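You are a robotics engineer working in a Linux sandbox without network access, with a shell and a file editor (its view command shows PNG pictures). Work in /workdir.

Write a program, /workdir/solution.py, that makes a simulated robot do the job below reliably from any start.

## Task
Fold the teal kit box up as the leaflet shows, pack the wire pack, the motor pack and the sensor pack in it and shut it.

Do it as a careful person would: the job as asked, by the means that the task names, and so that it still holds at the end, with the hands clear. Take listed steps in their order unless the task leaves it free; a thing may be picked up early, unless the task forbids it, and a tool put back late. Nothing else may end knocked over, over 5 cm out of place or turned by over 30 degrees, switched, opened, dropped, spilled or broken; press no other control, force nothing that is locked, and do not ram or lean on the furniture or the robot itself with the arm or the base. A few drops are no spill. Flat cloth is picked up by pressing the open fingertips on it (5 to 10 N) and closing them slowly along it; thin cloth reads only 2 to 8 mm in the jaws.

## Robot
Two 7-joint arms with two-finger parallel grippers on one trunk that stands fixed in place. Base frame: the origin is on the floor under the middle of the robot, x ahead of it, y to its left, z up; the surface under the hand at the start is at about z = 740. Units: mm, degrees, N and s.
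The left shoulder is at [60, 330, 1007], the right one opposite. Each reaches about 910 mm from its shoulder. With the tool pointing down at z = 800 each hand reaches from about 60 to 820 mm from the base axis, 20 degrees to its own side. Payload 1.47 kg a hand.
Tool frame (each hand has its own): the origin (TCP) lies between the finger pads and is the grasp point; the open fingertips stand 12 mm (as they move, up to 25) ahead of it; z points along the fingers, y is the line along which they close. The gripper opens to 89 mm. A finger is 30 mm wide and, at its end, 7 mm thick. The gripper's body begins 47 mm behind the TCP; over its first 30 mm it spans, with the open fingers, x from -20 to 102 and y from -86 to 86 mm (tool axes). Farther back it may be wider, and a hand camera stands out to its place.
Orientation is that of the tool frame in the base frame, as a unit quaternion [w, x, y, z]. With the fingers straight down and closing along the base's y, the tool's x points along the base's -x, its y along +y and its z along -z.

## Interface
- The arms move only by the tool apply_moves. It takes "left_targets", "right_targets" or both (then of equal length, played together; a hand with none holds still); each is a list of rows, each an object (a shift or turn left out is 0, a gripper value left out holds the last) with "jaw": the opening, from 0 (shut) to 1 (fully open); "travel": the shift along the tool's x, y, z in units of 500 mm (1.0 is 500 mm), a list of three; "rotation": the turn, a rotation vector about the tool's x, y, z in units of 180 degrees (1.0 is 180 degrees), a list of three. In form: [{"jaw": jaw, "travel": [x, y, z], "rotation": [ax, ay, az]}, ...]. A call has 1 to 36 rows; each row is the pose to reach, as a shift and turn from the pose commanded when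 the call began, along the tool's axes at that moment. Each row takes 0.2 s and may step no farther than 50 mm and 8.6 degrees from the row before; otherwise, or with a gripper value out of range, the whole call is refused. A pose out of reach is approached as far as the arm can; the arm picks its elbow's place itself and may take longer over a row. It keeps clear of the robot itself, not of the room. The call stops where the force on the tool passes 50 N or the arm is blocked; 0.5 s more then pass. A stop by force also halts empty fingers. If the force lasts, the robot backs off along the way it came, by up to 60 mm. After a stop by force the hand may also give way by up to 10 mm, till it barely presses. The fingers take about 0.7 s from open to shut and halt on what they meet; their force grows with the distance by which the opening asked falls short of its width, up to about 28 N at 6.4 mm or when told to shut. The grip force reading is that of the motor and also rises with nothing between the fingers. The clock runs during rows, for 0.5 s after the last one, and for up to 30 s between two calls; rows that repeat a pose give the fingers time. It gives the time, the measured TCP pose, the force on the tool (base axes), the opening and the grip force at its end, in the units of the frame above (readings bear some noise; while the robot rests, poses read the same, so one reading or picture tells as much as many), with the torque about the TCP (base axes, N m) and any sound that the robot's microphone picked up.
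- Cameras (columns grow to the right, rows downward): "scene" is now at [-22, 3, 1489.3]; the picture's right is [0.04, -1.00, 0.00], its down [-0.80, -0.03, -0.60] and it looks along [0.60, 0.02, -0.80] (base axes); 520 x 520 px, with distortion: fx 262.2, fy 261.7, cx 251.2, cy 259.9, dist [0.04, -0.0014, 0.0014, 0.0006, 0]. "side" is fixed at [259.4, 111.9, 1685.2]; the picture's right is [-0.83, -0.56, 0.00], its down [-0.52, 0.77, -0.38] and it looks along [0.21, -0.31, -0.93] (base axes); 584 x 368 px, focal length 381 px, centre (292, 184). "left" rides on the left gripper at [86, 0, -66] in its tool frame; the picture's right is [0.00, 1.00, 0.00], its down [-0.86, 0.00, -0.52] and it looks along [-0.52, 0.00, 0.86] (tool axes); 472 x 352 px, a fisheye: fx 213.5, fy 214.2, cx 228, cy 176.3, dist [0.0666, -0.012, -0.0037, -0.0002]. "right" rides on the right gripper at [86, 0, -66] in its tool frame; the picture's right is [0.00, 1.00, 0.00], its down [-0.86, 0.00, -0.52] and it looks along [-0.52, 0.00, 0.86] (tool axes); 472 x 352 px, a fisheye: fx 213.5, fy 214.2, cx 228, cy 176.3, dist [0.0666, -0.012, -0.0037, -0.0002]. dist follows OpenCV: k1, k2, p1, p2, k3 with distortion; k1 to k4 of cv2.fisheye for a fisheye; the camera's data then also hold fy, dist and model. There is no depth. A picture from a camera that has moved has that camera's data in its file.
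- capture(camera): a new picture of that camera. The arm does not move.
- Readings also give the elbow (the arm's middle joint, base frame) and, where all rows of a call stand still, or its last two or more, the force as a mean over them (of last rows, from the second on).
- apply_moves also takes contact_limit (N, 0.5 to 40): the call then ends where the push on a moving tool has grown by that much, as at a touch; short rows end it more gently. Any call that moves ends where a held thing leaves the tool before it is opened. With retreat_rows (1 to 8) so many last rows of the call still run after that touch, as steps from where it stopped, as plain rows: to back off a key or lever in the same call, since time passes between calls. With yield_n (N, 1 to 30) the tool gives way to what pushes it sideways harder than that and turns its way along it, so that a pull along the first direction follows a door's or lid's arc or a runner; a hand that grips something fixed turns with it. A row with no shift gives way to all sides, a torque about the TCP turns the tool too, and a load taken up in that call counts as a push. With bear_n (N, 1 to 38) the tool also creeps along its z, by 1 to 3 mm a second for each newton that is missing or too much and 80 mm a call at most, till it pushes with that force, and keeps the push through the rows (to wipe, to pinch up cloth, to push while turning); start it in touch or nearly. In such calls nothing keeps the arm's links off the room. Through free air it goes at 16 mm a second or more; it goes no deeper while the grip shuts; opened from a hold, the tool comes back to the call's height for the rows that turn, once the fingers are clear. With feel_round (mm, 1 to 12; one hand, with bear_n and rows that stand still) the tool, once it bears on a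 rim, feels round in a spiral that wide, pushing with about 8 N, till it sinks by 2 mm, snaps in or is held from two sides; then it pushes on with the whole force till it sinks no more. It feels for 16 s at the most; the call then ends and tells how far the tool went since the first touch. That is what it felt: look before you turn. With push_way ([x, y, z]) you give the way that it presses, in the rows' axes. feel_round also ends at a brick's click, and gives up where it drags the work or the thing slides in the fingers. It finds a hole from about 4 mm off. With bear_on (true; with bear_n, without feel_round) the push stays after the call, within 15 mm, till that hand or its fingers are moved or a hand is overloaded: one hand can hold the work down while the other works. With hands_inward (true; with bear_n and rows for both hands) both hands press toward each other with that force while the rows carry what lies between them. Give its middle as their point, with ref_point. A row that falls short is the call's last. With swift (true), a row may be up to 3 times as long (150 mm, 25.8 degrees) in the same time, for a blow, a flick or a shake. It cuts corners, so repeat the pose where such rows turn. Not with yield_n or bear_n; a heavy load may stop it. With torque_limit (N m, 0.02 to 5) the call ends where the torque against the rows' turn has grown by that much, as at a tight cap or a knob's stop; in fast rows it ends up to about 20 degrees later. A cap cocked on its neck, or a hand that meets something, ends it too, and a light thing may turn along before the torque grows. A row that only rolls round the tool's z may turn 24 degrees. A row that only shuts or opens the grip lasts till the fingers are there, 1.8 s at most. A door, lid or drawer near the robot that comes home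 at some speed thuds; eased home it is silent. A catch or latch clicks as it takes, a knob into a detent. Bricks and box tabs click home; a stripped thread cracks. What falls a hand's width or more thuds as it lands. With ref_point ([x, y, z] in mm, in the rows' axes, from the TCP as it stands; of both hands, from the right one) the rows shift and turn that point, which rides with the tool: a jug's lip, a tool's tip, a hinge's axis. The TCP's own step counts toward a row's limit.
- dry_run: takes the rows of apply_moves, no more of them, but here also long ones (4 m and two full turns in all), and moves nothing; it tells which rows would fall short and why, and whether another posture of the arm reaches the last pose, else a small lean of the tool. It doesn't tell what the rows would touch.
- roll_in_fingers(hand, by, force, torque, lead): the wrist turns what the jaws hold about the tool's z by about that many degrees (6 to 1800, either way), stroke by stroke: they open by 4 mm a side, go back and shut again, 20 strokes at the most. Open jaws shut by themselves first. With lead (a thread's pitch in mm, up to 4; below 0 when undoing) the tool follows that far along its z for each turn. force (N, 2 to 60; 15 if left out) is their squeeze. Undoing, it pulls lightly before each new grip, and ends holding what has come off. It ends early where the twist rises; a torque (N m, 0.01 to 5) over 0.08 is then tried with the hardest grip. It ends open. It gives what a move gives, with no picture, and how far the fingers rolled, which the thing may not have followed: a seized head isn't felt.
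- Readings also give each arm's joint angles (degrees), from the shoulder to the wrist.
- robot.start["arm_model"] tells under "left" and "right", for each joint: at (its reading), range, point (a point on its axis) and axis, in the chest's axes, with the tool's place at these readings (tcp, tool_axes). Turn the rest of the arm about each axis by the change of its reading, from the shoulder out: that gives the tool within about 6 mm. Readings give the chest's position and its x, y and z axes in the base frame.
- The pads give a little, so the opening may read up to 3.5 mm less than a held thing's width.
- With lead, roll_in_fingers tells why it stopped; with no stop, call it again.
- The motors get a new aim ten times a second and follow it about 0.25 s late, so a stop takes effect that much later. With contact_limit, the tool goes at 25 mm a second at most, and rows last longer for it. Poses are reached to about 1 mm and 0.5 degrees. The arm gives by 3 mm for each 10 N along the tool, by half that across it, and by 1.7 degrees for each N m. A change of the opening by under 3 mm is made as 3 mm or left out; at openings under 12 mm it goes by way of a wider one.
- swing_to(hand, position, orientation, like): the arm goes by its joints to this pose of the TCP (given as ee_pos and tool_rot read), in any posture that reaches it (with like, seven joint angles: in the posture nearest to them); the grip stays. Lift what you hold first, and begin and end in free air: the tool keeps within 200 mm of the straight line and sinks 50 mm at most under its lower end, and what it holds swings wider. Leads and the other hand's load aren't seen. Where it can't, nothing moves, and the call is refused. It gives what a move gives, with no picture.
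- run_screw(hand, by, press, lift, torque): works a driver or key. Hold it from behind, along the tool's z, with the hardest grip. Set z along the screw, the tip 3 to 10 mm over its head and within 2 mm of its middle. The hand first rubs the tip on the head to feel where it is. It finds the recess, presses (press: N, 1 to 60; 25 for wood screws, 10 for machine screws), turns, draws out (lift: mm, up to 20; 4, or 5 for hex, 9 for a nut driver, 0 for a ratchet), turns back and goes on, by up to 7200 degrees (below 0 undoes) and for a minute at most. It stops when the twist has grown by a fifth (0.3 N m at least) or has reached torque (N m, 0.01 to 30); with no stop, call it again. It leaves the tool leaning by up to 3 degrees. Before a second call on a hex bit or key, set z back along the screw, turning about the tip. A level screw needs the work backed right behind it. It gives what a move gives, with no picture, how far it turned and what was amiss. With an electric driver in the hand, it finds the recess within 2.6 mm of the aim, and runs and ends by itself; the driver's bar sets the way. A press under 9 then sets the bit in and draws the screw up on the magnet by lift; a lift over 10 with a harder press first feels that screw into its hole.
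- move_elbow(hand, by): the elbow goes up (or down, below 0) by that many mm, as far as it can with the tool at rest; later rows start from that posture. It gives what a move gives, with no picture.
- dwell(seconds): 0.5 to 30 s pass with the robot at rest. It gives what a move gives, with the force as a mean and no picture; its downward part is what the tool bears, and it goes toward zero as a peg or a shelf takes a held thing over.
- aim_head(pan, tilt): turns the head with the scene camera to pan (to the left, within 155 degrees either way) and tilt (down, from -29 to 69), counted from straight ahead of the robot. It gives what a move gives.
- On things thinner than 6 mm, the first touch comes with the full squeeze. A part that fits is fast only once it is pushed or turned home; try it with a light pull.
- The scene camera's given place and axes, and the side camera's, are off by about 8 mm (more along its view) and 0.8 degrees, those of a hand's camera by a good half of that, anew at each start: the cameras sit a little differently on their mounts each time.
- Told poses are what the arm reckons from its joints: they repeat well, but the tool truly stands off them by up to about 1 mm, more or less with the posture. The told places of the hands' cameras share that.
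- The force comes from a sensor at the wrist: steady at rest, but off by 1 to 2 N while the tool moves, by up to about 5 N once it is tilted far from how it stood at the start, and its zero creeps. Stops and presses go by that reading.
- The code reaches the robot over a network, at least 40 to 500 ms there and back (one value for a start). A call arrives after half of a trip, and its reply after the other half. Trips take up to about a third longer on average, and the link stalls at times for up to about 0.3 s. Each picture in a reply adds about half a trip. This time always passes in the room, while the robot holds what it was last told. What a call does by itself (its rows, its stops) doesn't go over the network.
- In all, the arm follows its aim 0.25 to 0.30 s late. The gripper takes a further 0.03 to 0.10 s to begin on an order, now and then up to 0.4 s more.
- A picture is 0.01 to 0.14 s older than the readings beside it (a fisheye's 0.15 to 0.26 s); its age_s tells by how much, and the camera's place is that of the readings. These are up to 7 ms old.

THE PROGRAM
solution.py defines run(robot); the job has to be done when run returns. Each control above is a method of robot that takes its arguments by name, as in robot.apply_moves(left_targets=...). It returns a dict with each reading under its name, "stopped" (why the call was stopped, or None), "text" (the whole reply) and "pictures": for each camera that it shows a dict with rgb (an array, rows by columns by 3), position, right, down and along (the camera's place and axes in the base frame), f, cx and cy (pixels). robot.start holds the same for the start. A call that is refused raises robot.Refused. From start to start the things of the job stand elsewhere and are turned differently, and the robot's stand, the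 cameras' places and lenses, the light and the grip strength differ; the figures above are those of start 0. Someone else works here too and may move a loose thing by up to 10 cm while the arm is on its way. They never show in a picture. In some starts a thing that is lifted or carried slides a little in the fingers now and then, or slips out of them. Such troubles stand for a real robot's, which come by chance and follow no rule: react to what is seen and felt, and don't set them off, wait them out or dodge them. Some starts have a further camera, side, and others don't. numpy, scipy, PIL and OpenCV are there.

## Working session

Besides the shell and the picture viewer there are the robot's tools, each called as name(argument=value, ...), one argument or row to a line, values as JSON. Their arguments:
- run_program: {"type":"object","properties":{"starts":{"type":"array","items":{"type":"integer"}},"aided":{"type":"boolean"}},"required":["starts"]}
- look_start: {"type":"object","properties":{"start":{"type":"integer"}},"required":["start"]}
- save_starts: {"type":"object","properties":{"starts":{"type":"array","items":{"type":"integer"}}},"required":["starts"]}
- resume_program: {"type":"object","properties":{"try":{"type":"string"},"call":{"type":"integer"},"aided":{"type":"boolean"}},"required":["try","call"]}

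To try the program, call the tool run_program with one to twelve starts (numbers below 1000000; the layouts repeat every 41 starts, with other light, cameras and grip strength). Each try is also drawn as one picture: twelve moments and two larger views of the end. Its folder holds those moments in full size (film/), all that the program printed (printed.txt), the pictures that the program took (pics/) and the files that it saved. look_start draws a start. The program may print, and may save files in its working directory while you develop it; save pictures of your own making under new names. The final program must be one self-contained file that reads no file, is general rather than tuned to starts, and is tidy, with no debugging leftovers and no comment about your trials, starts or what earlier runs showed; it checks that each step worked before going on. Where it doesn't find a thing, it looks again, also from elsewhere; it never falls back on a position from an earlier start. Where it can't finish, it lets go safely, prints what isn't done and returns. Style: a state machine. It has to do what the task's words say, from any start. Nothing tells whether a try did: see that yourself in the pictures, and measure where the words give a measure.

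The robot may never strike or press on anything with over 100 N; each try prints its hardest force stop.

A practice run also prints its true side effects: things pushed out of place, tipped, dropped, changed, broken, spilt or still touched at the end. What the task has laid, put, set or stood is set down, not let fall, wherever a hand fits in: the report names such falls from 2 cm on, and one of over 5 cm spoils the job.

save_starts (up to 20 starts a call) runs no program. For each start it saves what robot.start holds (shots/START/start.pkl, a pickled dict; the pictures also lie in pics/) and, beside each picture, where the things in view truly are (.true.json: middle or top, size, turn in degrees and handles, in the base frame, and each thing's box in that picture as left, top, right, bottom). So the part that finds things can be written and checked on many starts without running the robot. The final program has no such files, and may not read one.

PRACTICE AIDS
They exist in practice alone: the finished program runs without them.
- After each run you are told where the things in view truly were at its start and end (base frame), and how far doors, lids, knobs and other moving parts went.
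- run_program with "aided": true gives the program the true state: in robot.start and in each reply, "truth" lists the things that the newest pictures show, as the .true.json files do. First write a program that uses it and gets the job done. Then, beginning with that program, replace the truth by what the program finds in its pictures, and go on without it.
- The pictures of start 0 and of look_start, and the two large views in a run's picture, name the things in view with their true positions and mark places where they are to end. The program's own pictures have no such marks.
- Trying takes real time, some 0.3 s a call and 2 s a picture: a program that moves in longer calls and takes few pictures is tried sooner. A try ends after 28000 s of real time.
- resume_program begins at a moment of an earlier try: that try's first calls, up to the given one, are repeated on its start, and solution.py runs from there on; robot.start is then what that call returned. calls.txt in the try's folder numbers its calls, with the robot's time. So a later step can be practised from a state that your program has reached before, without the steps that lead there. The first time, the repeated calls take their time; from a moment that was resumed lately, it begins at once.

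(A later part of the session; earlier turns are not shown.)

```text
truly, parts that move: teal kit box back wall turns from 90 (shut) to 0 (open) degrees: -0 at the start, -0.3 to 90.5 on the way, 87.6 at the end; teal kit box right back ear turns from 90 (shut) to 0 (open) degrees: 0 at the start, -39.2 to 144.4 on the way, 89.5 at the end; teal kit box inner wall turns from 90 (shut) to 0 (open) degrees: -0 at the start, -0 to 110.2 on the way, 85.6 at the end; teal kit box lid turns from 90 (shut) to 0 (open) degrees: -0 at the start, -0.1 to 94.5 on the way, 94.5 at the end; teal kit box right side turns from 90 (shut) to 0 (open) degrees: -0 at the start, -0 to 149.3 on the way, 89.6 at the end; teal kit box left back ear turns from 90 (shut) to 0 (open) degrees: 0 at the start, -32.2 to 145.6 on the way, 89.5 at the end; teal kit box right lid wing turns from 90 (shut) to 0 (open) degrees: 0 at the start, 0 to 150.5 on the way, 88.6 at the end; teal kit box wall top turns from 90 (shut) to 0 (open) degrees: -0 at the start, -0 to 121.2 on the way, 93.6 at the end
Setback in fold_sides: the grip on the motor pack failed
The box is folded, packed and shut.

start 36: the program ran to its end; ended at 992 s after 492 calls; force stops 0; side effects: none; picture: runs/043_start36/film.png
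truly, at the start (base frame, mm): teal kit box middle [394.0, -201.0, 741.0], turned 165.0 degrees; wire pack middle [313.0, 67.0, 749.0], turned 87.0 degrees; teal kit box inside top [393.0, -203.0, 743.0], turned 165.0 degrees; motor pack middle [444.0, 60.0, 751.0], turned -28.0 degrees; sensor pack middle [547.0, 79.0, 749.0], turned -131.0 degrees; teal kit box back wall middle [368.0, -295.0, 741.0], turned to -0.0 degrees (shut 90.0, open 0.0); teal kit box inner wall middle [435.0, -52.0, 741.0], turned to -0.0 degrees (shut 90.0, open 0.0); teal kit box left side middle [502.0, -231.0, 741.0], turned to -0.0 degrees (shut 90.0, open 0.0); teal kit box left back ear middle [476.0, -324.0, 741.0], turned to 0.0 degrees (shut 90.0, open 0.0); ceiling light key middle [789.0, -50.0, 1100.0], slid to -0.0 (shut 0.0, open 2.0); teal kit box right side middle [286.0, -172.0, 741.0], turned to -0.0 degrees (shut 90.0, open 0.0); teal kit box right back ear middle [260.0, -265.0, 741.0], turned to 0.0 degrees (shut 90.0, open 0.0); teal kit box wall top middle [427.0, -80.0, 741.0], turned to -0.0 degrees (shut 90.0, open 0.0); teal kit box front wall middle [419.0, -108.0, 741.0], turned to -0.0 degrees (shut 90.0, open 0.0); teal kit box lid middle [343.0, -384.0, 741.0], turned to -0.0 degrees (shut 90.0, open 0.0); teal kit box left lid wing middle [440.0, -414.0, 741.0], turned to 0.0 degrees (shut 90.0, open 0.0)
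truly, at the end (base frame, mm): teal kit box middle [428.0, 11.0, 741.0], turned 180.0 degrees; wire pack middle [381.0, 11.0, 752.0], turned 90.0 degrees; teal kit box inside top [428.0, 9.0, 743.0], turned 180.0 degrees; motor pack middle [426.0, 10.0, 754.0], turned -90.0 degrees; sensor pack middle [476.0, 12.0, 752.0], turned -90.0 degrees; teal kit box wall top middle [428.0, 79.0, 792.0], turned to 94.7 degrees (shut 90.0, open 0.0); teal kit box front wall middle [428.0, 83.0, 767.0], turned to 89.5 degrees (shut 90.0, open 0.0); teal kit box inner wall middle [428.0, 76.0, 767.0], turned to 84.5 degrees (shut 90.0, open 0.0); teal kit box lid middle [428.0, 4.0, 790.0], turned to 94.8 degrees (shut 90.0, open 0.0); teal kit box lid flap middle [428.0, 71.0, 766.0], turned to 84.9 degrees (shut 90.0, open 0.0); teal kit box right front ear middle [371.0, 79.0, 767.0], turned to 89.6 degrees (shut 90.0, open 0.0); teal kit box left front ear middle [486.0, 79.0, 767.0], turned to 89.6 degrees (shut 90.0, open 0.0); teal kit box right lid wing middle [345.0, 6.0, 770.0], turned to 88.0 degrees (shut 90.0, open 0.0); teal kit box left lid wing middle [510.0, 6.0, 770.0], turned to 90.0 degrees (shut 90.0, open 0.0); teal kit box right side middle [342.0, 11.0, 767.0], turned to 89.8 degrees (shut 90.0, open 0.0); teal kit box left side middle [515.0, 11.0, 767.0], turned to 89.8 degrees (shut 90.0, open 0.0)
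truly, parts that move: teal kit box back wall turns from 90 (shut) to 0 (open) degrees: -0 at the start, -0.2 to 90.5 on the way, 87.7 at the end; teal kit box inner wall turns from 90 (shut) to 0 (open) degrees: -0 at the start, -0 to 108.1 on the way, 84.5 at the end; teal kit box left side turns from 90 (shut) to 0 (open) degrees: -0 at the start, -0 to 153.2 on the way, 89.8 at the end; teal kit box left back ear turns from 90 (shut) to 0 (open) degrees: 0 at the start, -53.5 to 145.5 on the way, 89.5 at the end; ceiling light key slides from 0 (shut) to 2 (open) mm: -0 at the start, -0 to -0 on the way, -0 at the end; teal kit box right side turns from 90 (shut) to 0 (open) degrees: -0 at the start, -0 to 146.9 on the way, 89.8 at the end; teal kit box right back ear turns from 90 (shut) to 0 (open) degrees: 0 at the start, -28.2 to 145.1 on the way, 89.5 at the end; teal kit box wall top turns from 90 (shut) to 0 (open) degrees: -0 at the start, -0 to 121.2 on the way, 94.7 at the end
The box is folded, packed and shut.

start 27: the program ran to its end; ended at 1270 s after 563 calls; force stops 0; side effects: none; picture: runs/043_start27/film.png
truly, at the start (base frame, mm): teal kit box middle [493.0, -189.0, 741.0], turned 11.0 degrees; wire pack middle [570.0, 184.0, 749.0], turned 166.0 degrees; teal kit box inside top [493.0, -187.0, 743.0], turned 11.0 degrees; motor pack middle [427.0, 217.0, 751.0], turned -24.0 degrees; sensor pack middle [737.0, 186.0, 749.0], turned -125.0 degrees; teal kit box back wall middle [475.0, -93.0, 741.0], turned to -0.0 degrees (shut 90.0, open 0.0); teal kit box left back ear middle [365.0, -115.0, 741.0], turned to 0.0 degrees (shut 90.0, open 0.0); teal kit box left side middle [383.0, -210.0, 741.0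], turned to -0.0 degrees (shut 90.0, open 0.0); teal kit box lid middle [457.0, -3.0, 741.0], turned to 0.0 degrees (shut 90.0, open 0.0); teal kit box left lid wing middle [357.0, -19.0, 741.0], turned to 0.0 degrees (shut 90.0, open 0.0); teal kit box lid flap middle [441.0, 83.0, 741.0], turned to 0.0 degrees (shut 90.0, open 0.0); teal kit box right back ear middle [585.0, -73.0, 741.0], turned to 0.0 degrees (shut 90.0, open 0.0); teal kit box front wall middle [511.0, -284.0, 741.0], turned to -0.0 degrees (shut 90.0, open 0.0); teal kit box right side middle [603.0, -168.0, 741.0], turned to -0.0 degrees (shut 90.0, open 0.0); teal kit box left front ear middle [401.0, -305.0, 741.0], turned to -0.0 degrees (shut 90.0, open 0.0); teal kit box wall top middle [516.0, -313.0, 741.0], turned to -0.0 degrees (shut 90.0, open 0.0)
truly, at the end (base frame, mm): teal kit box middle [494.0, 219.0, 741.0], turned -179.0 degrees; wire pack middle [446.0, 219.0, 752.0], turned 90.0 degrees; teal kit box inside top [494.0, 218.0, 743.0], turned -179.0 degrees; motor pack middle [492.0, 217.0, 754.0], turned -89.0 degrees; sensor pack middle [542.0, 218.0, 752.0], turned -89.0 degrees; teal kit box lid flap middle [497.0, -12.0, 853.0], turned to 63.2 degrees (shut 90.0, open 0.0); teal kit box lid middle [496.0, 45.0, 799.0], turned to 0.3 degrees (shut 90.0, open 0.0); teal kit box left lid wing middle [579.0, 53.0, 817.0], turned to 89.1 degrees (shut 90.0, open 0.0); teal kit box right lid wing middle [414.0, 51.0, 817.0], turned to 89.9 degrees (shut 90.0, open 0.0); teal kit box back wall middle [495.0, 125.0, 754.0], turned to 29.2 degrees (shut 90.0, open 0.0); teal kit box left back ear middle [554.0, 149.0, 767.0], turned to 83.7 degrees (shut 90.0, open 0.0);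 teal kit box right back ear middle [437.0, 147.0, 767.0], turned to 83.7 degrees (shut 90.0, open 0.0); teal kit box left side middle [581.0, 220.0, 767.0], turned to 89.3 degrees (shut 90.0, open 0.0); teal kit box right side middle [408.0, 218.0, 767.0], turned to 89.3 degrees (shut 90.0, open 0.0); teal kit box wall top middle [494.0, 288.0, 792.0], turned to 91.6 degrees (shut 90.0, open 0.0); teal kit box inner wall middle [494.0, 284.0, 767.0], turned to 87.6 degrees (shut 90.0, open 0.0)
truly, parts that move: teal kit box back wall turns from 90 (shut) to 0 (open) degrees: -0 at the start, -0.3 to 72.9 on the way, 29.2 at the end; teal kit box left back ear turns from 90 (shut) to 0 (open) degrees: 0 at the start, -46.4 to 143.7 on the way, 83.7 at the end; teal kit box left side turns from 90 (shut) to 0 (open) degrees: -0 at the start, -0 to 151.4 on the way, 89.3 at the end; teal kit box lid turns from 90 (shut) to 0 (open) degrees: 0 at the start, -0.5 to 5.1 on the way, 0.3 at the end; teal kit box left lid wing turns from 90 (shut) to 0 (open) degrees: 0 at the start, 0 to 149.5 on the way, 89.1 at the end; teal kit box lid flap turns from 90 (shut) to 0 (open) degrees: 0 at the start, 0 to 109.1 on the way, 63.2 at the end; teal kit box right back ear turns from 90 (shut) to 0 (open) degrees: 0 at the start, -28.9 to 145.6 on the way, 83.7 at the end; teal kit box front wall turns from 90 (shut) to 0 (open) degrees: -0 at the start, -0.1 to 91.2 on the way, 89.4 at the end
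Setback in fold_wings: stopped in row 2 (left hand): the arm was blocked (hand on something outside); the commanded pose is now the measured one
Setback in check: the box isn't where it was
Setback in recover: the box isn't where it was
Setback in recover: the box isn't where it was
Setback in recover: the box isn't where it was
Setback in recover: the box isn't where it was
Setback in recover: the box isn't where it was
Setback in recover: the box isn't where it was
Setback in recover: the box isn't where it was
Setback in recover: the box isn't where it was
Setback in recover: the box isn't where it was
Not done: see that it stays shut.

start 13: the program ran to its end; ended at 1047 s after 509 calls; force stops 0; side effects: none; picture: runs/043_start13/film.png
truly, at the start (base frame, mm): teal kit box middle [350.0, -269.0, 741.0], turned 174.0 degrees; wire pack middle [269.0, -21.0, 749.0], turned 84.0 degrees; teal kit box inside top [349.0, -271.0, 743.0], turned 174.0 degrees; motor pack middle [563.0, 5.0, 751.0], turned -145.0 degrees; sensor pack middle [379.0, 66.0, 749.0], turned 74.0 degrees; teal kit box left side middle [461.0, -282.0, 741.0], turned to -0.0 degrees (shut 90.0, open 0.0); box leaflet middle [639.0, -297.0, 873.0], turned -93.0 degrees; teal kit box left back ear middle [450.0, -378.0, 741.0], turned to 0.0 degrees (shut 90.0, open 0.0); teal kit box back wall middle [339.0, -366.0, 741.0], turned to -0.0 degrees (shut 90.0, open 0.0); teal kit box left front ear middle [472.0, -185.0, 741.0], turned to -0.0 degrees (shut 90.0, open 0.0); teal kit box left lid wing middle [429.0, -472.0, 741.0], turned to 0.0 degrees (shut 90.0, open 0.0); teal kit box front wall middle [361.0, -173.0, 741.0], turned to -0.0 degrees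 (shut 90.0, open 0.0); teal kit box lid middle [328.0, -458.0, 741.0], turned to -0.0 degrees (shut 90.0, open 0.0); teal kit box wall top middle [364.0, -144.0, 741.0], turned to -0.0 degrees (shut 90.0, open 0.0); teal kit box right side middle [238.0, -257.0, 741.0], turned to -0.0 degrees (shut 90.0, open 0.0); teal kit box right back ear middle [228.0, -353.0, 741.0], turned to 0.0 degrees (shut 90.0, open 0.0)
truly, at the end (base frame, mm): teal kit box middle [405.0, -82.0, 741.0], turned 179.0 degrees; wire pack middle [359.0, -83.0, 752.0], turned 89.0 degrees; teal kit box inside top [405.0, -83.0, 743.0], turned 179.0 degrees; motor pack middle [405.0, -83.0, 754.0], turned 88.0 degrees; sensor pack middle [453.0, -83.0, 752.0], turned 89.0 degrees; teal kit box wall top middle [406.0, -13.0, 792.0], turned to 92.8 degrees (shut 90.0, open 0.0); teal kit box front wall middle [406.0, -10.0, 767.0], turned to 89.5 degrees (shut 90.0, open 0.0); teal kit box inner wall middle [406.0, -17.0, 767.0], turned to 86.4 degrees (shut 90.0, open 0.0); teal kit box lid middle [405.0, -89.0, 790.0], turned to 94.3 degrees (shut 90.0, open 0.0); teal kit box lid flap middle [406.0, -22.0, 767.0], turned to 85.4 degrees (shut 90.0, open 0.0); teal kit box left front ear middle [464.0, -14.0, 767.0], turned to 89.6 degrees (shut 90.0, open 0.0); teal kit box right front ear middle [349.0, -12.0, 767.0], turned to 89.6 degrees (shut 90.0, open 0.0); teal kit box left lid wing middle [487.0, -88.0, 771.0], turned to 88.6 degrees (shut 90.0, open 0.0); teal kit box right lid wing middle [323.0, -85.0, 771.0], turned to 88.6 degrees (shut 90.0, open 0.0); teal kit box left side middle [492.0, -83.0, 767.0], turned to 89.6 degrees (shut 90.0, open 0.0); teal kit box right side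 middle [318.0, -80.0, 767.0], turned to 89.6 degrees (shut 90.0, open 0.0)
truly, parts that move: teal kit box left side turns from 90 (shut) to 0 (open) degrees: -0 at the start, -0 to 147.9 on the way, 89.6 at the end; teal kit box left back ear turns from 90 (shut) to 0 (open) degrees: 0 at the start, -32.7 to 144 on the way, 89.4 at the end; teal kit box back wall turns from 90 (shut) to 0 (open) degrees: -0 at the start, -0.3 to 90.5 on the way, 87.6 at the end; teal kit box left front ear turns from 90 (shut) to 0 (open) degrees: -0 at the start, -32.7 to 146.3 on the way, 89.6 at the end; teal kit box left lid wing turns from 90 (shut) to 0 (open) degrees: 0 at the start, 0 to 150.8 on the way, 88.6 at the end; teal kit box front wall turns from 90 (shut) to 0 (open) degrees: -0 at the start, -0.1 to 91.3 on the way, 89.5 at the end; teal kit box lid turns from 90 (shut) to 0 (open) degrees: -0 at the start, -0.1 to 94.3 on the way, 94.3 at the end; teal kit box wall top turns from 90 (shut) to 0 (open) degrees: -0 at the start, -0 to 124 on the way, 92.8 at the end
Setback in pack: the grip on the wire pack failed
Setback in fold_wings: a hand can't get to its place
The box is folded, packed and shut.

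start 3: the program ran to its end; ended at 857 s after 445 calls; force stops 3, the hardest at 52 N; side effects: none; picture: runs/043_start3/film.png
truly, at the start (base frame, mm): teal kit box middle [396.0, -147.0, 741.0], turned 175.0 degrees; wire pack middle [585.0, 49.0, 749.0], turned 62.0 degrees; teal kit box inside top [396.0, -149.0, 743.0], turned 175.0 degrees; motor pack middle [433.0, 109.0, 751.0], turned -7.0 degrees; sensor pack middle [288.0, 76.0, 749.0], turned -8.0 degrees; ceiling light key middle [739.0, 0.0, 1100.0], slid to -0.0 (shut 0.0, open 2.0); door lever middle [772.0, 412.0, 1021.0], turned to -0.0 degrees (shut 0.0, open 40.0); teal kit box inner wall middle [410.0, 7.0, 741.0], turned to -0.0 degrees (shut 90.0, open 0.0); teal kit box right side middle [285.0, -137.0, 741.0], turned to -0.0 degrees (shut 90.0, open 0.0); teal kit box front wall middle [405.0, -50.0, 741.0], turned to -0.0 degrees (shut 90.0, open 0.0); teal kit box wall top middle [408.0, -22.0, 741.0], turned to -0.0 degrees (shut 90.0, open 0.0); teal kit box back wall middle [388.0, -244.0, 741.0], turned to -0.0 degrees (shut 90.0, open 0.0); teal kit box right front ear middle [294.0, -40.0, 741.0], turned to -0.0 degrees (shut 90.0, open 0.0); teal kit box left front ear middle [517.0, -60.0, 741.0], turned to -0.0 degrees (shut 90.0, open 0.0); teal kit box right back ear middle [276.0, -234.0, 741.0], turned to 0.0 degrees (shut 90.0, open 0.0); teal kit box left side middle [508.0, -158.0, 741.0], turned to -0.0 degrees (shut 90.0, open 0.0)
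truly, at the end (base frame, mm): teal kit box middle [362.0, -42.0, 742.0], turned 176.0 degrees; wire pack middle [585.0, 49.0, 749.0], turned 62.0 degrees; teal kit box inside top [362.0, -44.0, 743.0], turned 176.0 degrees; motor pack middle [543.0, 160.0, 751.0], turned 1.0 degrees; sensor pack middle [624.0, 133.0, 749.0], turned 0.0 degrees; teal kit box inner wall middle [368.0, 43.0, 808.0], turned to 1.8 degrees (shut 90.0, open 0.0); teal kit box wall top middle [369.0, 59.0, 784.0], turned to 70.3 degrees (shut 90.0, open 0.0); teal kit box front wall middle [368.0, 45.0, 762.0], turned to 51.5 degrees (shut 90.0, open 0.0); teal kit box right front ear middle [305.0, 34.0, 771.0], turned to 81.9 degrees (shut 90.0, open 0.0); teal kit box left front ear middle [427.0, 25.0, 770.0], turned to 83.1 degrees (shut 90.0, open 0.0); teal kit box left back ear middle [418.0, -118.0, 770.0], turned to 83.2 degrees (shut 90.0, open 0.0); teal kit box lid middle [349.0, -231.0, 742.0], turned to -0.0 degrees (shut 90.0, open 0.0); teal kit box right back ear middle [295.0, -111.0, 771.0], turned to 80.2 degrees (shut 90.0, open 0.0); teal kit box back wall middle [355.0, -139.0, 742.0], turned to 0.0 degrees (shut 90.0, open 0.0); teal kit box right side middle [272.0, -36.0, 767.0], turned to 81.3 degrees (shut 90.0, open 0.0); teal kit box left side middle [451.0, -48.0, 767.0], turned to 84.6 degrees (shut 90.0, open 0.0)
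truly, parts that move: ceiling light key slides from 0 (shut) to 2 (open) mm: -0 at the start, -0 to -0 on the way, -0 at the end; door lever turns from 0 (shut) to 40 (open) degrees: -0 at the start, -0 to -0 on the way, -0 at the end; teal kit box inner wall turns from 90 (shut) to 0 (open) degrees: -0 at the start, -3.5 to 36.7 on the way, 1.8 at the end; teal kit box right side turns from 90 (shut) to 0 (open) degrees: -0 at the start, -0 to 144.1 on the way, 81.3 at the end; teal kit box front wall turns from 90 (shut) to 0 (open) degrees: -0 at the start, -0.2 to 93.5 on the way, 51.5 at the end; teal kit box wall top turns from 90 (shut) to 0 (open) degrees: -0 at the start, -0 to 119.7 on the way, 70.3 at the end; teal kit box back wall turns from 90 (shut) to 0 (open) degrees: -0 at the start, -0.7 to 0.2 on the way, 0 at the end; teal kit box right front ear turns from 90 (shut) to 0 (open) degrees: -0 at the start, -22.1 to 146 on the way, 81.9 at the end
Setback in lock_front: stopped in row 2 (left hand): the force on the tool passed its limit at 51 N (the readings are from after the stop); the commanded pose is now the measured one
Setback in roll_front: stopped in row 4 (left hand): the force on the tool passed its limit at 52 N (the readings are from after the stop); the commanded pose is now the measured one
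Setback in roll_front: stopped in row 4 (left hand): the force on the tool passed its limit at 50 N (the readings are from after the stop); the commanded pose is now the measured one
Setback in roll_front: the finger missed the edge
Setback in roll_front: the finger missed the edge
Setback in roll_front: the finger missed the edge
Setback in roll_front: the finger missed the edge
Setback in roll_front: the finger missed the edge
Setback in roll_front: the finger missed the edge
Not done: crease the front, lock the front wall, put the packs in, fold the lid's wings, fold the lid's flap, raise the back wall, shut the lid, see that it stays shut.

start 5: the program ran to its end; ended at 563 s after 324 calls; force stops 0; side effects: none; picture: runs/043_start5/film.png
truly, at the start (base frame, mm): teal kit box middle [353.0, -122.0, 741.0], turned 174.0 degrees; wire pack middle [293.0, 202.0, 749.0], turned 108.0 degrees; teal kit box inside top [353.0, -124.0, 743.0], turned 174.0 degrees; motor pack middle [378.0, 193.0, 751.0], turned -3.0 degrees; sensor pack middle [572.0, 168.0, 749.0], turned 153.0 degrees; ceiling light key middle [739.0, 100.0, 1100.0], slid to -0.0 (shut 0.0, open 2.0); box leaflet middle [638.0, -206.0, 873.0], turned -89.0 degrees; teal kit box left side middle [464.0, -133.0, 741.0], turned to -0.0 degrees (shut 90.0, open 0.0); teal kit box left back ear middle [455.0, -229.0, 741.0], turned to 0.0 degrees (shut 90.0, open 0.0); teal kit box back wall middle [343.0, -219.0, 741.0], turned to -0.0 degrees (shut 90.0, open 0.0); teal kit box left front ear middle [474.0, -36.0, 741.0], turned to -0.0 degrees (shut 90.0, open 0.0); teal kit box left lid wing middle [434.0, -323.0, 741.0], turned to 0.0 degrees (shut 90.0,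 open 0.0); teal kit box front wall middle [363.0, -25.0, 741.0], turned to -0.0 degrees (shut 90.0, open 0.0); teal kit box lid middle [334.0, -310.0, 741.0], turned to -0.0 degrees (shut 90.0, open 0.0); teal kit box wall top middle [366.0, 4.0, 741.0], turned to -0.0 degrees (shut 90.0, open 0.0); teal kit box right side middle [241.0, -110.0, 741.0], turned to -0.0 degrees (shut 90.0, open 0.0)
truly, at the end (base frame, mm): teal kit box middle [356.0, -121.0, 741.0], turned 174.0 degrees; wire pack middle [293.0, 202.0, 749.0], turned 108.0 degrees; teal kit box inside top [356.0, -123.0, 743.0], turned 174.0 degrees; motor pack middle [378.0, 193.0, 751.0], turned -3.0 degrees; sensor pack middle [572.0, 168.0, 749.0], turned 153.0 degrees; teal kit box wall top middle [368.0, 5.0, 742.0], turned to -0.0 degrees (shut 90.0, open 0.0); teal kit box inner wall middle [371.0, 33.0, 742.0], turned to -0.0 degrees (shut 90.0, open 0.0); teal kit box front wall middle [366.0, -24.0, 742.0], turned to 0.0 degrees (shut 90.0, open 0.0); teal kit box right front ear middle [254.0, -13.0, 742.0], turned to -0.0 degrees (shut 90.0, open 0.0); teal kit box left front ear middle [477.0, -35.0, 742.0], turned to -0.0 degrees (shut 90.0, open 0.0); teal kit box right side middle [244.0, -110.0, 742.0], turned to 0.0 degrees (shut 90.0, open 0.0); teal kit box left side middle [467.0, -132.0, 742.0], turned to 0.0 degrees (shut 90.0, open 0.0); teal kit box back wall middle [346.0, -218.0, 742.0], turned to 0.0 degrees (shut 90.0, open 0.0); teal kit box right back ear middle [234.0, -206.0, 742.0], turned to 0.0 degrees (shut 90.0, open 0.0); teal kit box lid flap middle [328.0, -396.0, 741.0], turned to 0.0 degrees (shut 90.0, open 0.0); teal kit box left back ear middle [457.0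, -229.0, 742.0], turned to 0.0 degrees (shut 90.0, open 0.0)
truly, parts that move: ceiling light key slides from 0 (shut) to 2 (open) mm: -0 at the start, -0 to -0 on the way, -0 at the end; teal kit box left side turns from 90 (shut) to 0 (open) degrees: -0 at the start, -0 to -0 on the way, 0 at the end; teal kit box left back ear turns from 90 (shut) to 0 (open) degrees: 0 at the start, 0 to 0 on the way, 0 at the end; teal kit box back wall turns from 90 (shut) to 0 (open) degrees: -0 at the start, -0 to 0.1 on the way, 0 at the end; teal kit box left front ear turns from 90 (shut) to 0 (open) degrees: -0 at the start, -0 to -0 on the way, -0 at the end; teal kit box left lid wing turns from 90 (shut) to 0 (open) degrees: 0 at the start, 0 to 0 on the way, 0 at the end; teal kit box front wall turns from 90 (shut) to 0 (open) degrees: -0 at the start, -0 to -0 on the way, 0 at the end; teal kit box lid turns from 90 (shut) to 0 (open) degrees: -0 at the start, -0 to -0 on the way, -0 at the end
  return _methods._mean(a, axis=axis, dtype=dtype,
  ret = um.true_divide(
Setback in calibrate: the views of the blank disagree
Setback in calibrate: the views of the blank disagree
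Setback in calibrate: the views of the blank disagree
Setback in calibrate: the views of the blank disagree
Setback in calibrate: the views of the blank disagree
Setback in calibrate: the views of the blank disagree
Setback in calibrate: the views of the blank disagree
Setback in calibrate: the views of the blank disagree
Setback in calibrate: the views of the blank disagree
Setback in calibrate: the views of the blank disagree
Not done: find the flat box, measure it, fold up the sides, turn in the ears, crease the front, lock the front wall, put the packs in, fold the lid's wings, fold the lid's flap, raise the back wall, shut the lid, see that it stays shut.

start 6: the program ran to its end; ended at 849 s after 442 calls; force stops 0; side effects: none; picture: runs/043_start6/film.png
truly, at the start (base frame, mm): teal kit box middle [336.0, -186.0, 741.0], turned 174.0 degrees; wire pack middle [406.0, 74.0, 749.0], turned -122.0 degrees; teal kit box inside top [336.0, -188.0, 743.0], turned 174.0 degrees; motor pack middle [256.0, 96.0, 751.0], turned -28.0 degrees; sensor pack middle [545.0, 98.0, 749.0], turned -27.0 degrees; box leaflet middle [639.0, -245.0, 873.0], turned -92.0 degrees; teal kit box inner wall middle [351.0, -32.0, 741.0], turned to -0.0 degrees (shut 90.0, open 0.0); teal kit box left back ear middle [438.0, -293.0, 741.0], turned to 0.0 degrees (shut 90.0, open 0.0); teal kit box left lid wing middle [418.0, -387.0, 741.0], turned to 0.0 degrees (shut 90.0, open 0.0); teal kit box wall top middle [348.0, -60.0, 741.0], turned to -0.0 degrees (shut 90.0, open 0.0); teal kit box left front ear middle [457.0, -100.0, 741.0], turned to -0.0 degrees (shut 90.0, open 0.0); ceiling light key middle [739.0, 0.0, 1100.0], slid to -0.0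 (shut 0.0, open 2.0); teal kit box front wall middle [345.0, -89.0, 741.0], turned to -0.0 degrees (shut 90.0, open 0.0); teal kit box left side middle [448.0, -197.0, 741.0], turned to -0.0 degrees (shut 90.0, open 0.0); teal kit box lid middle [318.0, -374.0, 741.0], turned to -0.0 degrees (shut 90.0, open 0.0); teal kit box back wall middle [327.0, -283.0, 741.0], turned to -0.0 degrees (shut 90.0, open 0.0)
truly, at the end (base frame, mm): teal kit box middle [370.0, -26.0, 741.0], turned 179.0 degrees; wire pack middle [326.0, -27.0, 752.0], turned -91.0 degrees; teal kit box inside top [370.0, -28.0, 743.0], turned 179.0 degrees; motor pack middle [374.0, -25.0, 754.0], turned 89.0 degrees; sensor pack middle [433.0, -27.0, 752.0], turned -90.0 degrees; teal kit box wall top middle [371.0, 42.0, 793.0], turned to 83.5 degrees (shut 90.0, open 0.0); teal kit box inner wall middle [371.0, 38.0, 768.0], turned to 95.6 degrees (shut 90.0, open 0.0); teal kit box front wall middle [371.0, 45.0, 767.0], turned to 89.5 degrees (shut 90.0, open 0.0); teal kit box left front ear middle [429.0, 41.0, 767.0], turned to 89.6 degrees (shut 90.0, open 0.0); teal kit box right front ear middle [314.0, 43.0, 767.0], turned to 89.6 degrees (shut 90.0, open 0.0); teal kit box lid middle [368.0, -216.0, 742.0], turned to -0.1 degrees (shut 90.0, open 0.0); teal kit box right back ear middle [311.0, -98.0, 767.0], turned to 80.9 degrees (shut 90.0, open 0.0); teal kit box left back ear middle [427.0, -99.0, 767.0], turned to 82.0 degrees (shut 90.0, open 0.0); teal kit box back wall middle [369.0, -124.0, 742.0], turned to 0.1 degrees (shut 90.0, open 0.0); teal kit box left side middle [457.0, -28.0, 767.0], turned to 89.9 degrees (shut 90.0, open 0.0); teal kit box right side middle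 [284.0, -25.0, 767.0], turned to 89.7 degrees (shut 90.0, open 0.0)
truly, parts that move: teal kit box inner wall turns from 90 (shut) to 0 (open) degrees: -0 at the start, -1.4 to 109.8 on the way, 95.6 at the end; teal kit box left back ear turns from 90 (shut) to 0 (open) degrees: 0 at the start, -42.1 to 147 on the way, 82 at the end; teal kit box left lid wing turns from 90 (shut) to 0 (open) degrees: 0 at the start, 0 to 0.1 on the way, 0.1 at the end; teal kit box wall top turns from 90 (shut) to 0 (open) degrees: -0 at the start, -0 to 124.2 on the way, 83.5 at the end; teal kit box left front ear turns from 90 (shut) to 0 (open) degrees: -0 at the start, -42.1 to 144.8 on the way, 89.6 at the end; ceiling light key slides from 0 (shut) to 2 (open) mm: -0 at the start, -0 to -0 on the way, -0 at the end; teal kit box front wall turns from 90 (shut) to 0 (open) degrees: -0 at the start, -0.1 to 90.5 on the way, 89.5 at the end; teal kit box left side turns from 90 (shut) to 0 (open) degrees: -0 at the start, -0 to 150.1 on the way, 89.9 at the end
Setback in fold_sides: a finger landed on the motor pack
Setback in pack: stopped in row 15 (right hand): the held thing left the tool; the commanded pose is now the measured one
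Setback in pack: the sensor pack met something on its way down
Setback in pack: the sensor pack lies out of its place
Setback in pack: there is no room to grip the sensor pack
Setback in pack: there is no room to grip the sensor pack
Setback in pack: there is no room to grip the sensor pack
Setback in pack: there is no room to grip the sensor pack
Setback in pack: there is no room to grip the sensor pack
Not done: put the packs in, fold the lid's wings, fold the lid's flap, raise the back wall, shut the lid, see that it stays shut.

start 7: the program ran to its end; ended at 1071 s after 483 calls; force stops 0; side effects: none; picture: runs/043_start7/film.png
truly, at the start (base frame, mm): teal kit box middle [366.0, -111.0, 741.0], turned 166.0 degrees; wire pack middle [467.0, 187.0, 749.0], turned 131.0 degrees; teal kit box inside top [366.0, -112.0, 743.0], turned 166.0 degrees; motor pack middle [567.0, 102.0, 751.0], turned 170.0 degrees; sensor pack middle [415.0, 94.0, 749.0], turned -172.0 degrees; teal kit box left side middle [475.0, -137.0, 741.0], turned to -0.0 degrees (shut 90.0, open 0.0); teal kit box left back ear middle [452.0, -231.0, 741.0], turned to 0.0 degrees (shut 90.0, open 0.0); box leaflet middle [631.0, -253.0, 873.0], turned -95.0 degrees; teal kit box back wall middle [343.0, -205.0, 741.0], turned to -0.0 degrees (shut 90.0, open 0.0); teal kit box left front ear middle [498.0, -42.0, 741.0], turned to -0.0 degrees (shut 90.0, open 0.0); teal kit box front wall middle [389.0, -16.0, 741.0], turned to -0.0 degrees (shut 90.0, open 0.0); teal kit box wall top middle [396.0, 12.0, 741.0], turned to -0.0 degrees (shut 90.0, open 0.0); teal kit box left lid wing middle [419.0, -321.0, 741.0], turned to 0.0 degrees (shut 90.0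, open 0.0); teal kit box inner wall middle [403.0, 40.0, 741.0], turned to -0.0 degrees (shut 90.0, open 0.0); teal kit box lid middle [322.0, -294.0, 741.0], turned to -0.0 degrees (shut 90.0, open 0.0); teal kit box right side middle [257.0, -84.0, 741.0], turned to -0.0 degrees (shut 90.0, open 0.0)
truly, at the end (base frame, mm): teal kit box middle [387.0, -116.0, 741.0], turned 178.0 degrees; wire pack middle [341.0, -114.0, 752.0], turned 88.0 degrees; teal kit box inside top [387.0, -118.0, 743.0], turned 178.0 degrees; motor pack middle [388.0, -116.0, 754.0], turned 88.0 degrees; sensor pack middle [440.0, -119.0, 752.0], turned -92.0 degrees; teal kit box wall top middle [390.0, -48.0, 792.0], turned to 94.6 degrees (shut 90.0, open 0.0); teal kit box front wall middle [390.0, -44.0, 767.0], turned to 89.5 degrees (shut 90.0, open 0.0); teal kit box lid flap middle [389.0, -56.0, 768.0], turned to 85.8 degrees (shut 90.0, open 0.0); teal kit box inner wall middle [389.0, -52.0, 767.0], turned to 84.6 degrees (shut 90.0, open 0.0); teal kit box lid middle [387.0, -123.0, 791.0], turned to 93.9 degrees (shut 90.0, open 0.0); teal kit box left front ear middle [447.0, -50.0, 767.0], turned to 89.6 degrees (shut 90.0, open 0.0); teal kit box right front ear middle [332.0, -46.0, 767.0], turned to 89.6 degrees (shut 90.0, open 0.0); teal kit box left lid wing middle [469.0, -124.0, 771.0], turned to 89.9 degrees (shut 90.0, open 0.0); teal kit box right lid wing middle [305.0, -118.0, 771.0], turned to 89.3 degrees (shut 90.0, open 0.0); teal kit box left side middle [474.0, -119.0, 767.0], turned to 89.8 degrees (shut 90.0, open 0.0); teal kit box right side middle [301.0, -113.0, 767.0], turned to 89.8 degrees (shut 90.0, open 0.0)
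truly, parts that move: teal kit box left side turns from 90 (shut) to 0 (open) degrees: -0 at the start, -0 to 148.4 on the way, 89.8 at the end; teal kit box left back ear turns from 90 (shut) to 0 (open) degrees: 0 at the start, -34.9 to 144.5 on the way, 89.5 at the end; teal kit box back wall turns from 90 (shut) to 0 (open) degrees: -0 at the start, -0.3 to 90.5 on the way, 87.6 at the end; teal kit box left front ear turns from 90 (shut) to 0 (open) degrees: -0 at the start, -34.9 to 144.6 on the way, 89.6 at the end; teal kit box front wall turns from 90 (shut) to 0 (open) degrees: -0 at the start, -0.1 to 90.5 on the way, 89.5 at the end; teal kit box wall top turns from 90 (shut) to 0 (open) degrees: -0 at the start, -0 to 122.2 on the way, 94.6 at the end; teal kit box left lid wing turns from 90 (shut) to 0 (open) degrees: 0 at the start, 0 to 152.4 on the way, 89.9 at the end; teal kit box inner wall turns from 90 (shut) to 0 (open) degrees: -0 at the start, -0 to 109.9 on the way, 84.6 at the end
The box is folded, packed and shut.

start 8: the program ran to its end; ended at 1045 s after 485 calls; force stops 0; side effects: none; picture: runs/043_start8/film.png
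truly, at the start (base frame, mm): teal kit box middle [383.0, -97.0, 741.0], turned 167.0 degrees; wire pack middle [312.0, 227.0, 749.0], turned 164.0 degrees; teal kit box inside top [382.0, -98.0, 743.0], turned 167.0 degrees; motor pack middle [527.0, 200.0, 751.0], turned 52.0 degrees; sensor pack middle [414.0, 186.0, 749.0], turned 23.0 degrees; box leaflet middle [633.0, -152.0, 873.0], turned -90.0 degrees; teal kit box left front ear middle [514.0, -27.0, 741.0], turned to -0.0 degrees (shut 90.0, open 0.0); teal kit box front wall middle [405.0, -2.0, 741.0], turned to -0.0 degrees (shut 90.0, open 0.0); teal kit box left side middle [492.0, -122.0, 741.0], turned to -0.0 degrees (shut 90.0, open 0.0); teal kit box wall top middle [411.0, 26.0, 741.0], turned to -0.0 degrees (shut 90.0, open 0.0); teal kit box inner wall middle [418.0, 54.0, 741.0], turned to -0.0 degrees (shut 90.0, open 0.0); teal kit box left back ear middle [470.0, -216.0, 741.0], turned to 0.0 degrees (shut 90.0, open 0.0); teal kit box back wall middle [361.0, -191.0, 741.0], turned to -0.0 degrees (shut 90.0, open 0.0); teal kit box right front ear middle [296.0, 24.0, 741.0], turned to -0.0 degrees (shut 90.0, open 0.0); teal kit box right side middle [273.0, -71.0, 741.0], turned to -0.0 degrees (shut 90.0, open 0.0); ceiling light key middle [739.0, 150.0, 1100.0], slid to -0.0 (shut 0.0, open 2.0)
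truly, at the end (base frame, mm): teal kit box middle [406.0, -61.0, 741.0], turned 180.0 degrees; wire pack middle [364.0, -56.0, 752.0], turned -91.0 degrees; teal kit box inside top [406.0, -62.0, 743.0], turned 180.0 degrees; motor pack middle [407.0, -61.0, 754.0], turned 89.0 degrees; sensor pack middle [458.0, -60.0, 752.0], turned 89.0 degrees; teal kit box wall top middle [406.0, 8.0, 792.0], turned to 94.8 degrees (shut 90.0, open 0.0); teal kit box lid middle [405.0, -68.0, 789.0], turned to 95.1 degrees (shut 90.0, open 0.0); teal kit box front wall middle [406.0, 11.0, 767.0], turned to 89.5 degrees (shut 90.0, open 0.0); teal kit box inner wall middle [406.0, 4.0, 767.0], turned to 84.4 degrees (shut 90.0, open 0.0); teal kit box lid flap middle [406.0, 0.0, 765.0], turned to 84.5 degrees (shut 90.0, open 0.0); teal kit box left front ear middle [463.0, 7.0, 767.0], turned to 89.6 degrees (shut 90.0, open 0.0); teal kit box right front ear middle [349.0, 8.0, 767.0], turned to 89.6 degrees (shut 90.0, open 0.0); teal kit box left lid wing middle [487.0, -66.0, 770.0], turned to 90.2 degrees (shut 90.0, open 0.0); teal kit box right lid wing middle [324.0, -65.0, 770.0], turned to 90.1 degrees (shut 90.0, open 0.0); teal kit box left side middle [492.0, -61.0, 767.0], turned to 89.8 degrees (shut 90.0, open 0.0); teal kit box right side middle [319.0, -60.0, 767.0], turned to 89.8 degrees (shut 90.0, open 0.0)
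truly, parts that move: teal kit box left front ear turns from 90 (shut) to 0 (open) degrees: -0 at the start, -52.9 to 146.1 on the way, 89.6 at the end; teal kit box front wall turns from 90 (shut) to 0 (open) degrees: -0 at the start, -0.1 to 91 on the way, 89.5 at the end; teal kit box left side turns from 90 (shut) to 0 (open) degrees: -0 at the start, -0 to 153.1 on the way, 89.8 at the end; teal kit box wall top turns from 90 (shut) to 0 (open) degrees: -0 at the start, -0 to 123.3 on the way, 94.8 at the end; teal kit box inner wall turns from 90 (shut) to 0 (open) degrees: -0 at the start, -0 to 109.4 on the way, 84.4 at the end; teal kit box left back ear turns from 90 (shut) to 0 (open) degrees: 0 at the start, -52.8 to 145.5 on the way, 89.5 at the end; teal kit box back wall turns from 90 (shut) to 0 (open) degrees: -0 at the start, -0.2 to 90.5 on the way, 87.7 at the end; teal kit box right front ear turns from 90 (shut) to 0 (open) degrees: -0 at the start, -49.4 to 144.1 on the way, 89.6 at the end
Setback in pack: the motor pack slipped out
The box is folded, packed and shut.

start 9: the program ran to its end; ended at 1048 s after 516 calls; force stops 1, the hardest at 50 N; side effects: none; picture: runs/043_start9/film.png
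truly, at the start (base frame, mm): teal kit box middle [404.0, -177.0, 741.0], turned 178.0 degrees; wire pack middle [427.0, 98.0, 749.0], turned -90.0 degrees; teal kit box inside top [404.0, -178.0, 743.0], turned 178.0 degrees; motor pack middle [547.0, 46.0, 751.0], turned -15.0 degrees; sensor pack middle [503.0, 175.0, 749.0], turned -49.0 degrees; teal kit box left side middle [516.0, -181.0, 741.0], turned to -0.0 degrees (shut 90.0, open 0.0); teal kit box back wall middle [400.0, -274.0, 741.0], turned to -0.0 degrees (shut 90.0, open 0.0); teal kit box left back ear middle [512.0, -278.0, 741.0], turned to 0.0 degrees (shut 90.0, open 0.0); teal kit box front wall middle [408.0, -79.0, 741.0], turned to -0.0 degrees (shut 90.0, open 0.0); teal kit box left front ear middle [520.0, -84.0, 741.0], turned to -0.0 degrees (shut 90.0, open 0.0); teal kit box wall top middle [410.0, -51.0, 741.0], turned to -0.0 degrees (shut 90.0, open 0.0); teal kit box right side middle [292.0, -172.0, 741.0], turned to -0.0 degrees (shut 90.0, open 0.0); teal kit box lid middle [396.0, -366.0, 741.0], turned to -0.0 degrees (shut 90.0, open 0.0); teal kit box left lid wing middle [497.0, -373.0, 741.0], turned to 0.0 degrees (shut 90.0, open 0.0); teal kit box right back ear middle [288.0, -268.0, 741.0], turned to 0.0 degrees (shut 90.0, open 0.0); teal kit box inner wall middle [411.0, -22.0, 741.0], turned to -0.0 degrees (shut 90.0, open 0.0)
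truly, at the end (base frame, mm): teal kit box middle [451.0, -13.0, 741.0], turned 180.0 degrees; wire pack middle [404.0, -15.0, 752.0], turned 90.0 degrees; teal kit box inside top [451.0, -14.0, 743.0], turned 180.0 degrees; motor pack middle [448.0, -13.0, 754.0], turned 92.0 degrees; sensor pack middle [500.0, -13.0, 752.0], turned -90.0 degrees; teal kit box wall top middle [451.0, 56.0, 792.0], turned to 91.9 degrees (shut 90.0, open 0.0); teal kit box lid middle [451.0, -20.0, 790.0], turned to 94.3 degrees (shut 90.0, open 0.0); teal kit box front wall middle [451.0, 59.0, 767.0], turned to 89.4 degrees (shut 90.0, open 0.0); teal kit box inner wall middle [451.0, 52.0, 767.0], turned to 87.3 degrees (shut 90.0, open 0.0); teal kit box lid flap middle [451.0, 48.0, 767.0], turned to 85.4 degrees (shut 90.0, open 0.0); teal kit box left front ear middle [508.0, 56.0, 767.0], turned to 89.6 degrees (shut 90.0, open 0.0); teal kit box right front ear middle [394.0, 56.0, 767.0], turned to 89.6 degrees (shut 90.0, open 0.0); teal kit box right lid wing middle [369.0, -17.0, 771.0], turned to 89.6 degrees (shut 90.0, open 0.0); teal kit box left lid wing middle [533.0, -17.0, 771.0], turned to 88.8 degrees (shut 90.0, open 0.0); teal kit box left side middle [538.0, -13.0, 767.0], turned to 89.6 degrees (shut 90.0, open 0.0); teal kit box right side middle [364.0, -12.0, 767.0], turned to 89.6 degrees (shut 90.0, open 0.0)
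truly, parts that move: teal kit box left side turns from 90 (shut) to 0 (open) degrees: -0 at the start, -0 to 148.5 on the way, 89.6 at the end; teal kit box back wall turns from 90 (shut) to 0 (open) degrees: -0 at the start, -0.2 to 90.5 on the way, 87.6 at the end; teal kit box left back ear turns from 90 (shut) to 0 (open) degrees: 0 at the start, -35.1 to 144.1 on the way, 89.4 at the end; teal kit box front wall turns from 90 (shut) to 0 (open) degrees: -0 at the start, -0.1 to 91.7 on the way, 89.4 at the end; teal kit box left front ear turns from 90 (shut) to 0 (open) degrees: -0 at the start, -35.2 to 145.2 on the way, 89.6 at the end; teal kit box wall top turns from 90 (shut) to 0 (open) degrees: -0 at the start, -0 to 122.8 on the way, 91.9 at the end; teal kit box right side turns from 90 (shut) to 0 (open) degrees: -0 at the start, -0 to 146.9 on the way, 89.6 at the end; teal kit box lid turns from 90 (shut) to 0 (open) degrees: -0 at the start, -0.2 to 94.3 on the way, 94.3 at the end
Setback in fold_sides: stopped in row 14 (right hand): the held thing left the tool; the commanded pose is now the measured one
Setback in lock_front: stopped in row 5 (left hand): the force on the tool passed its limit at 50 N (the readings are from after the stop); the commanded pose is now the measured one
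The box is folded, packed and shut.
```

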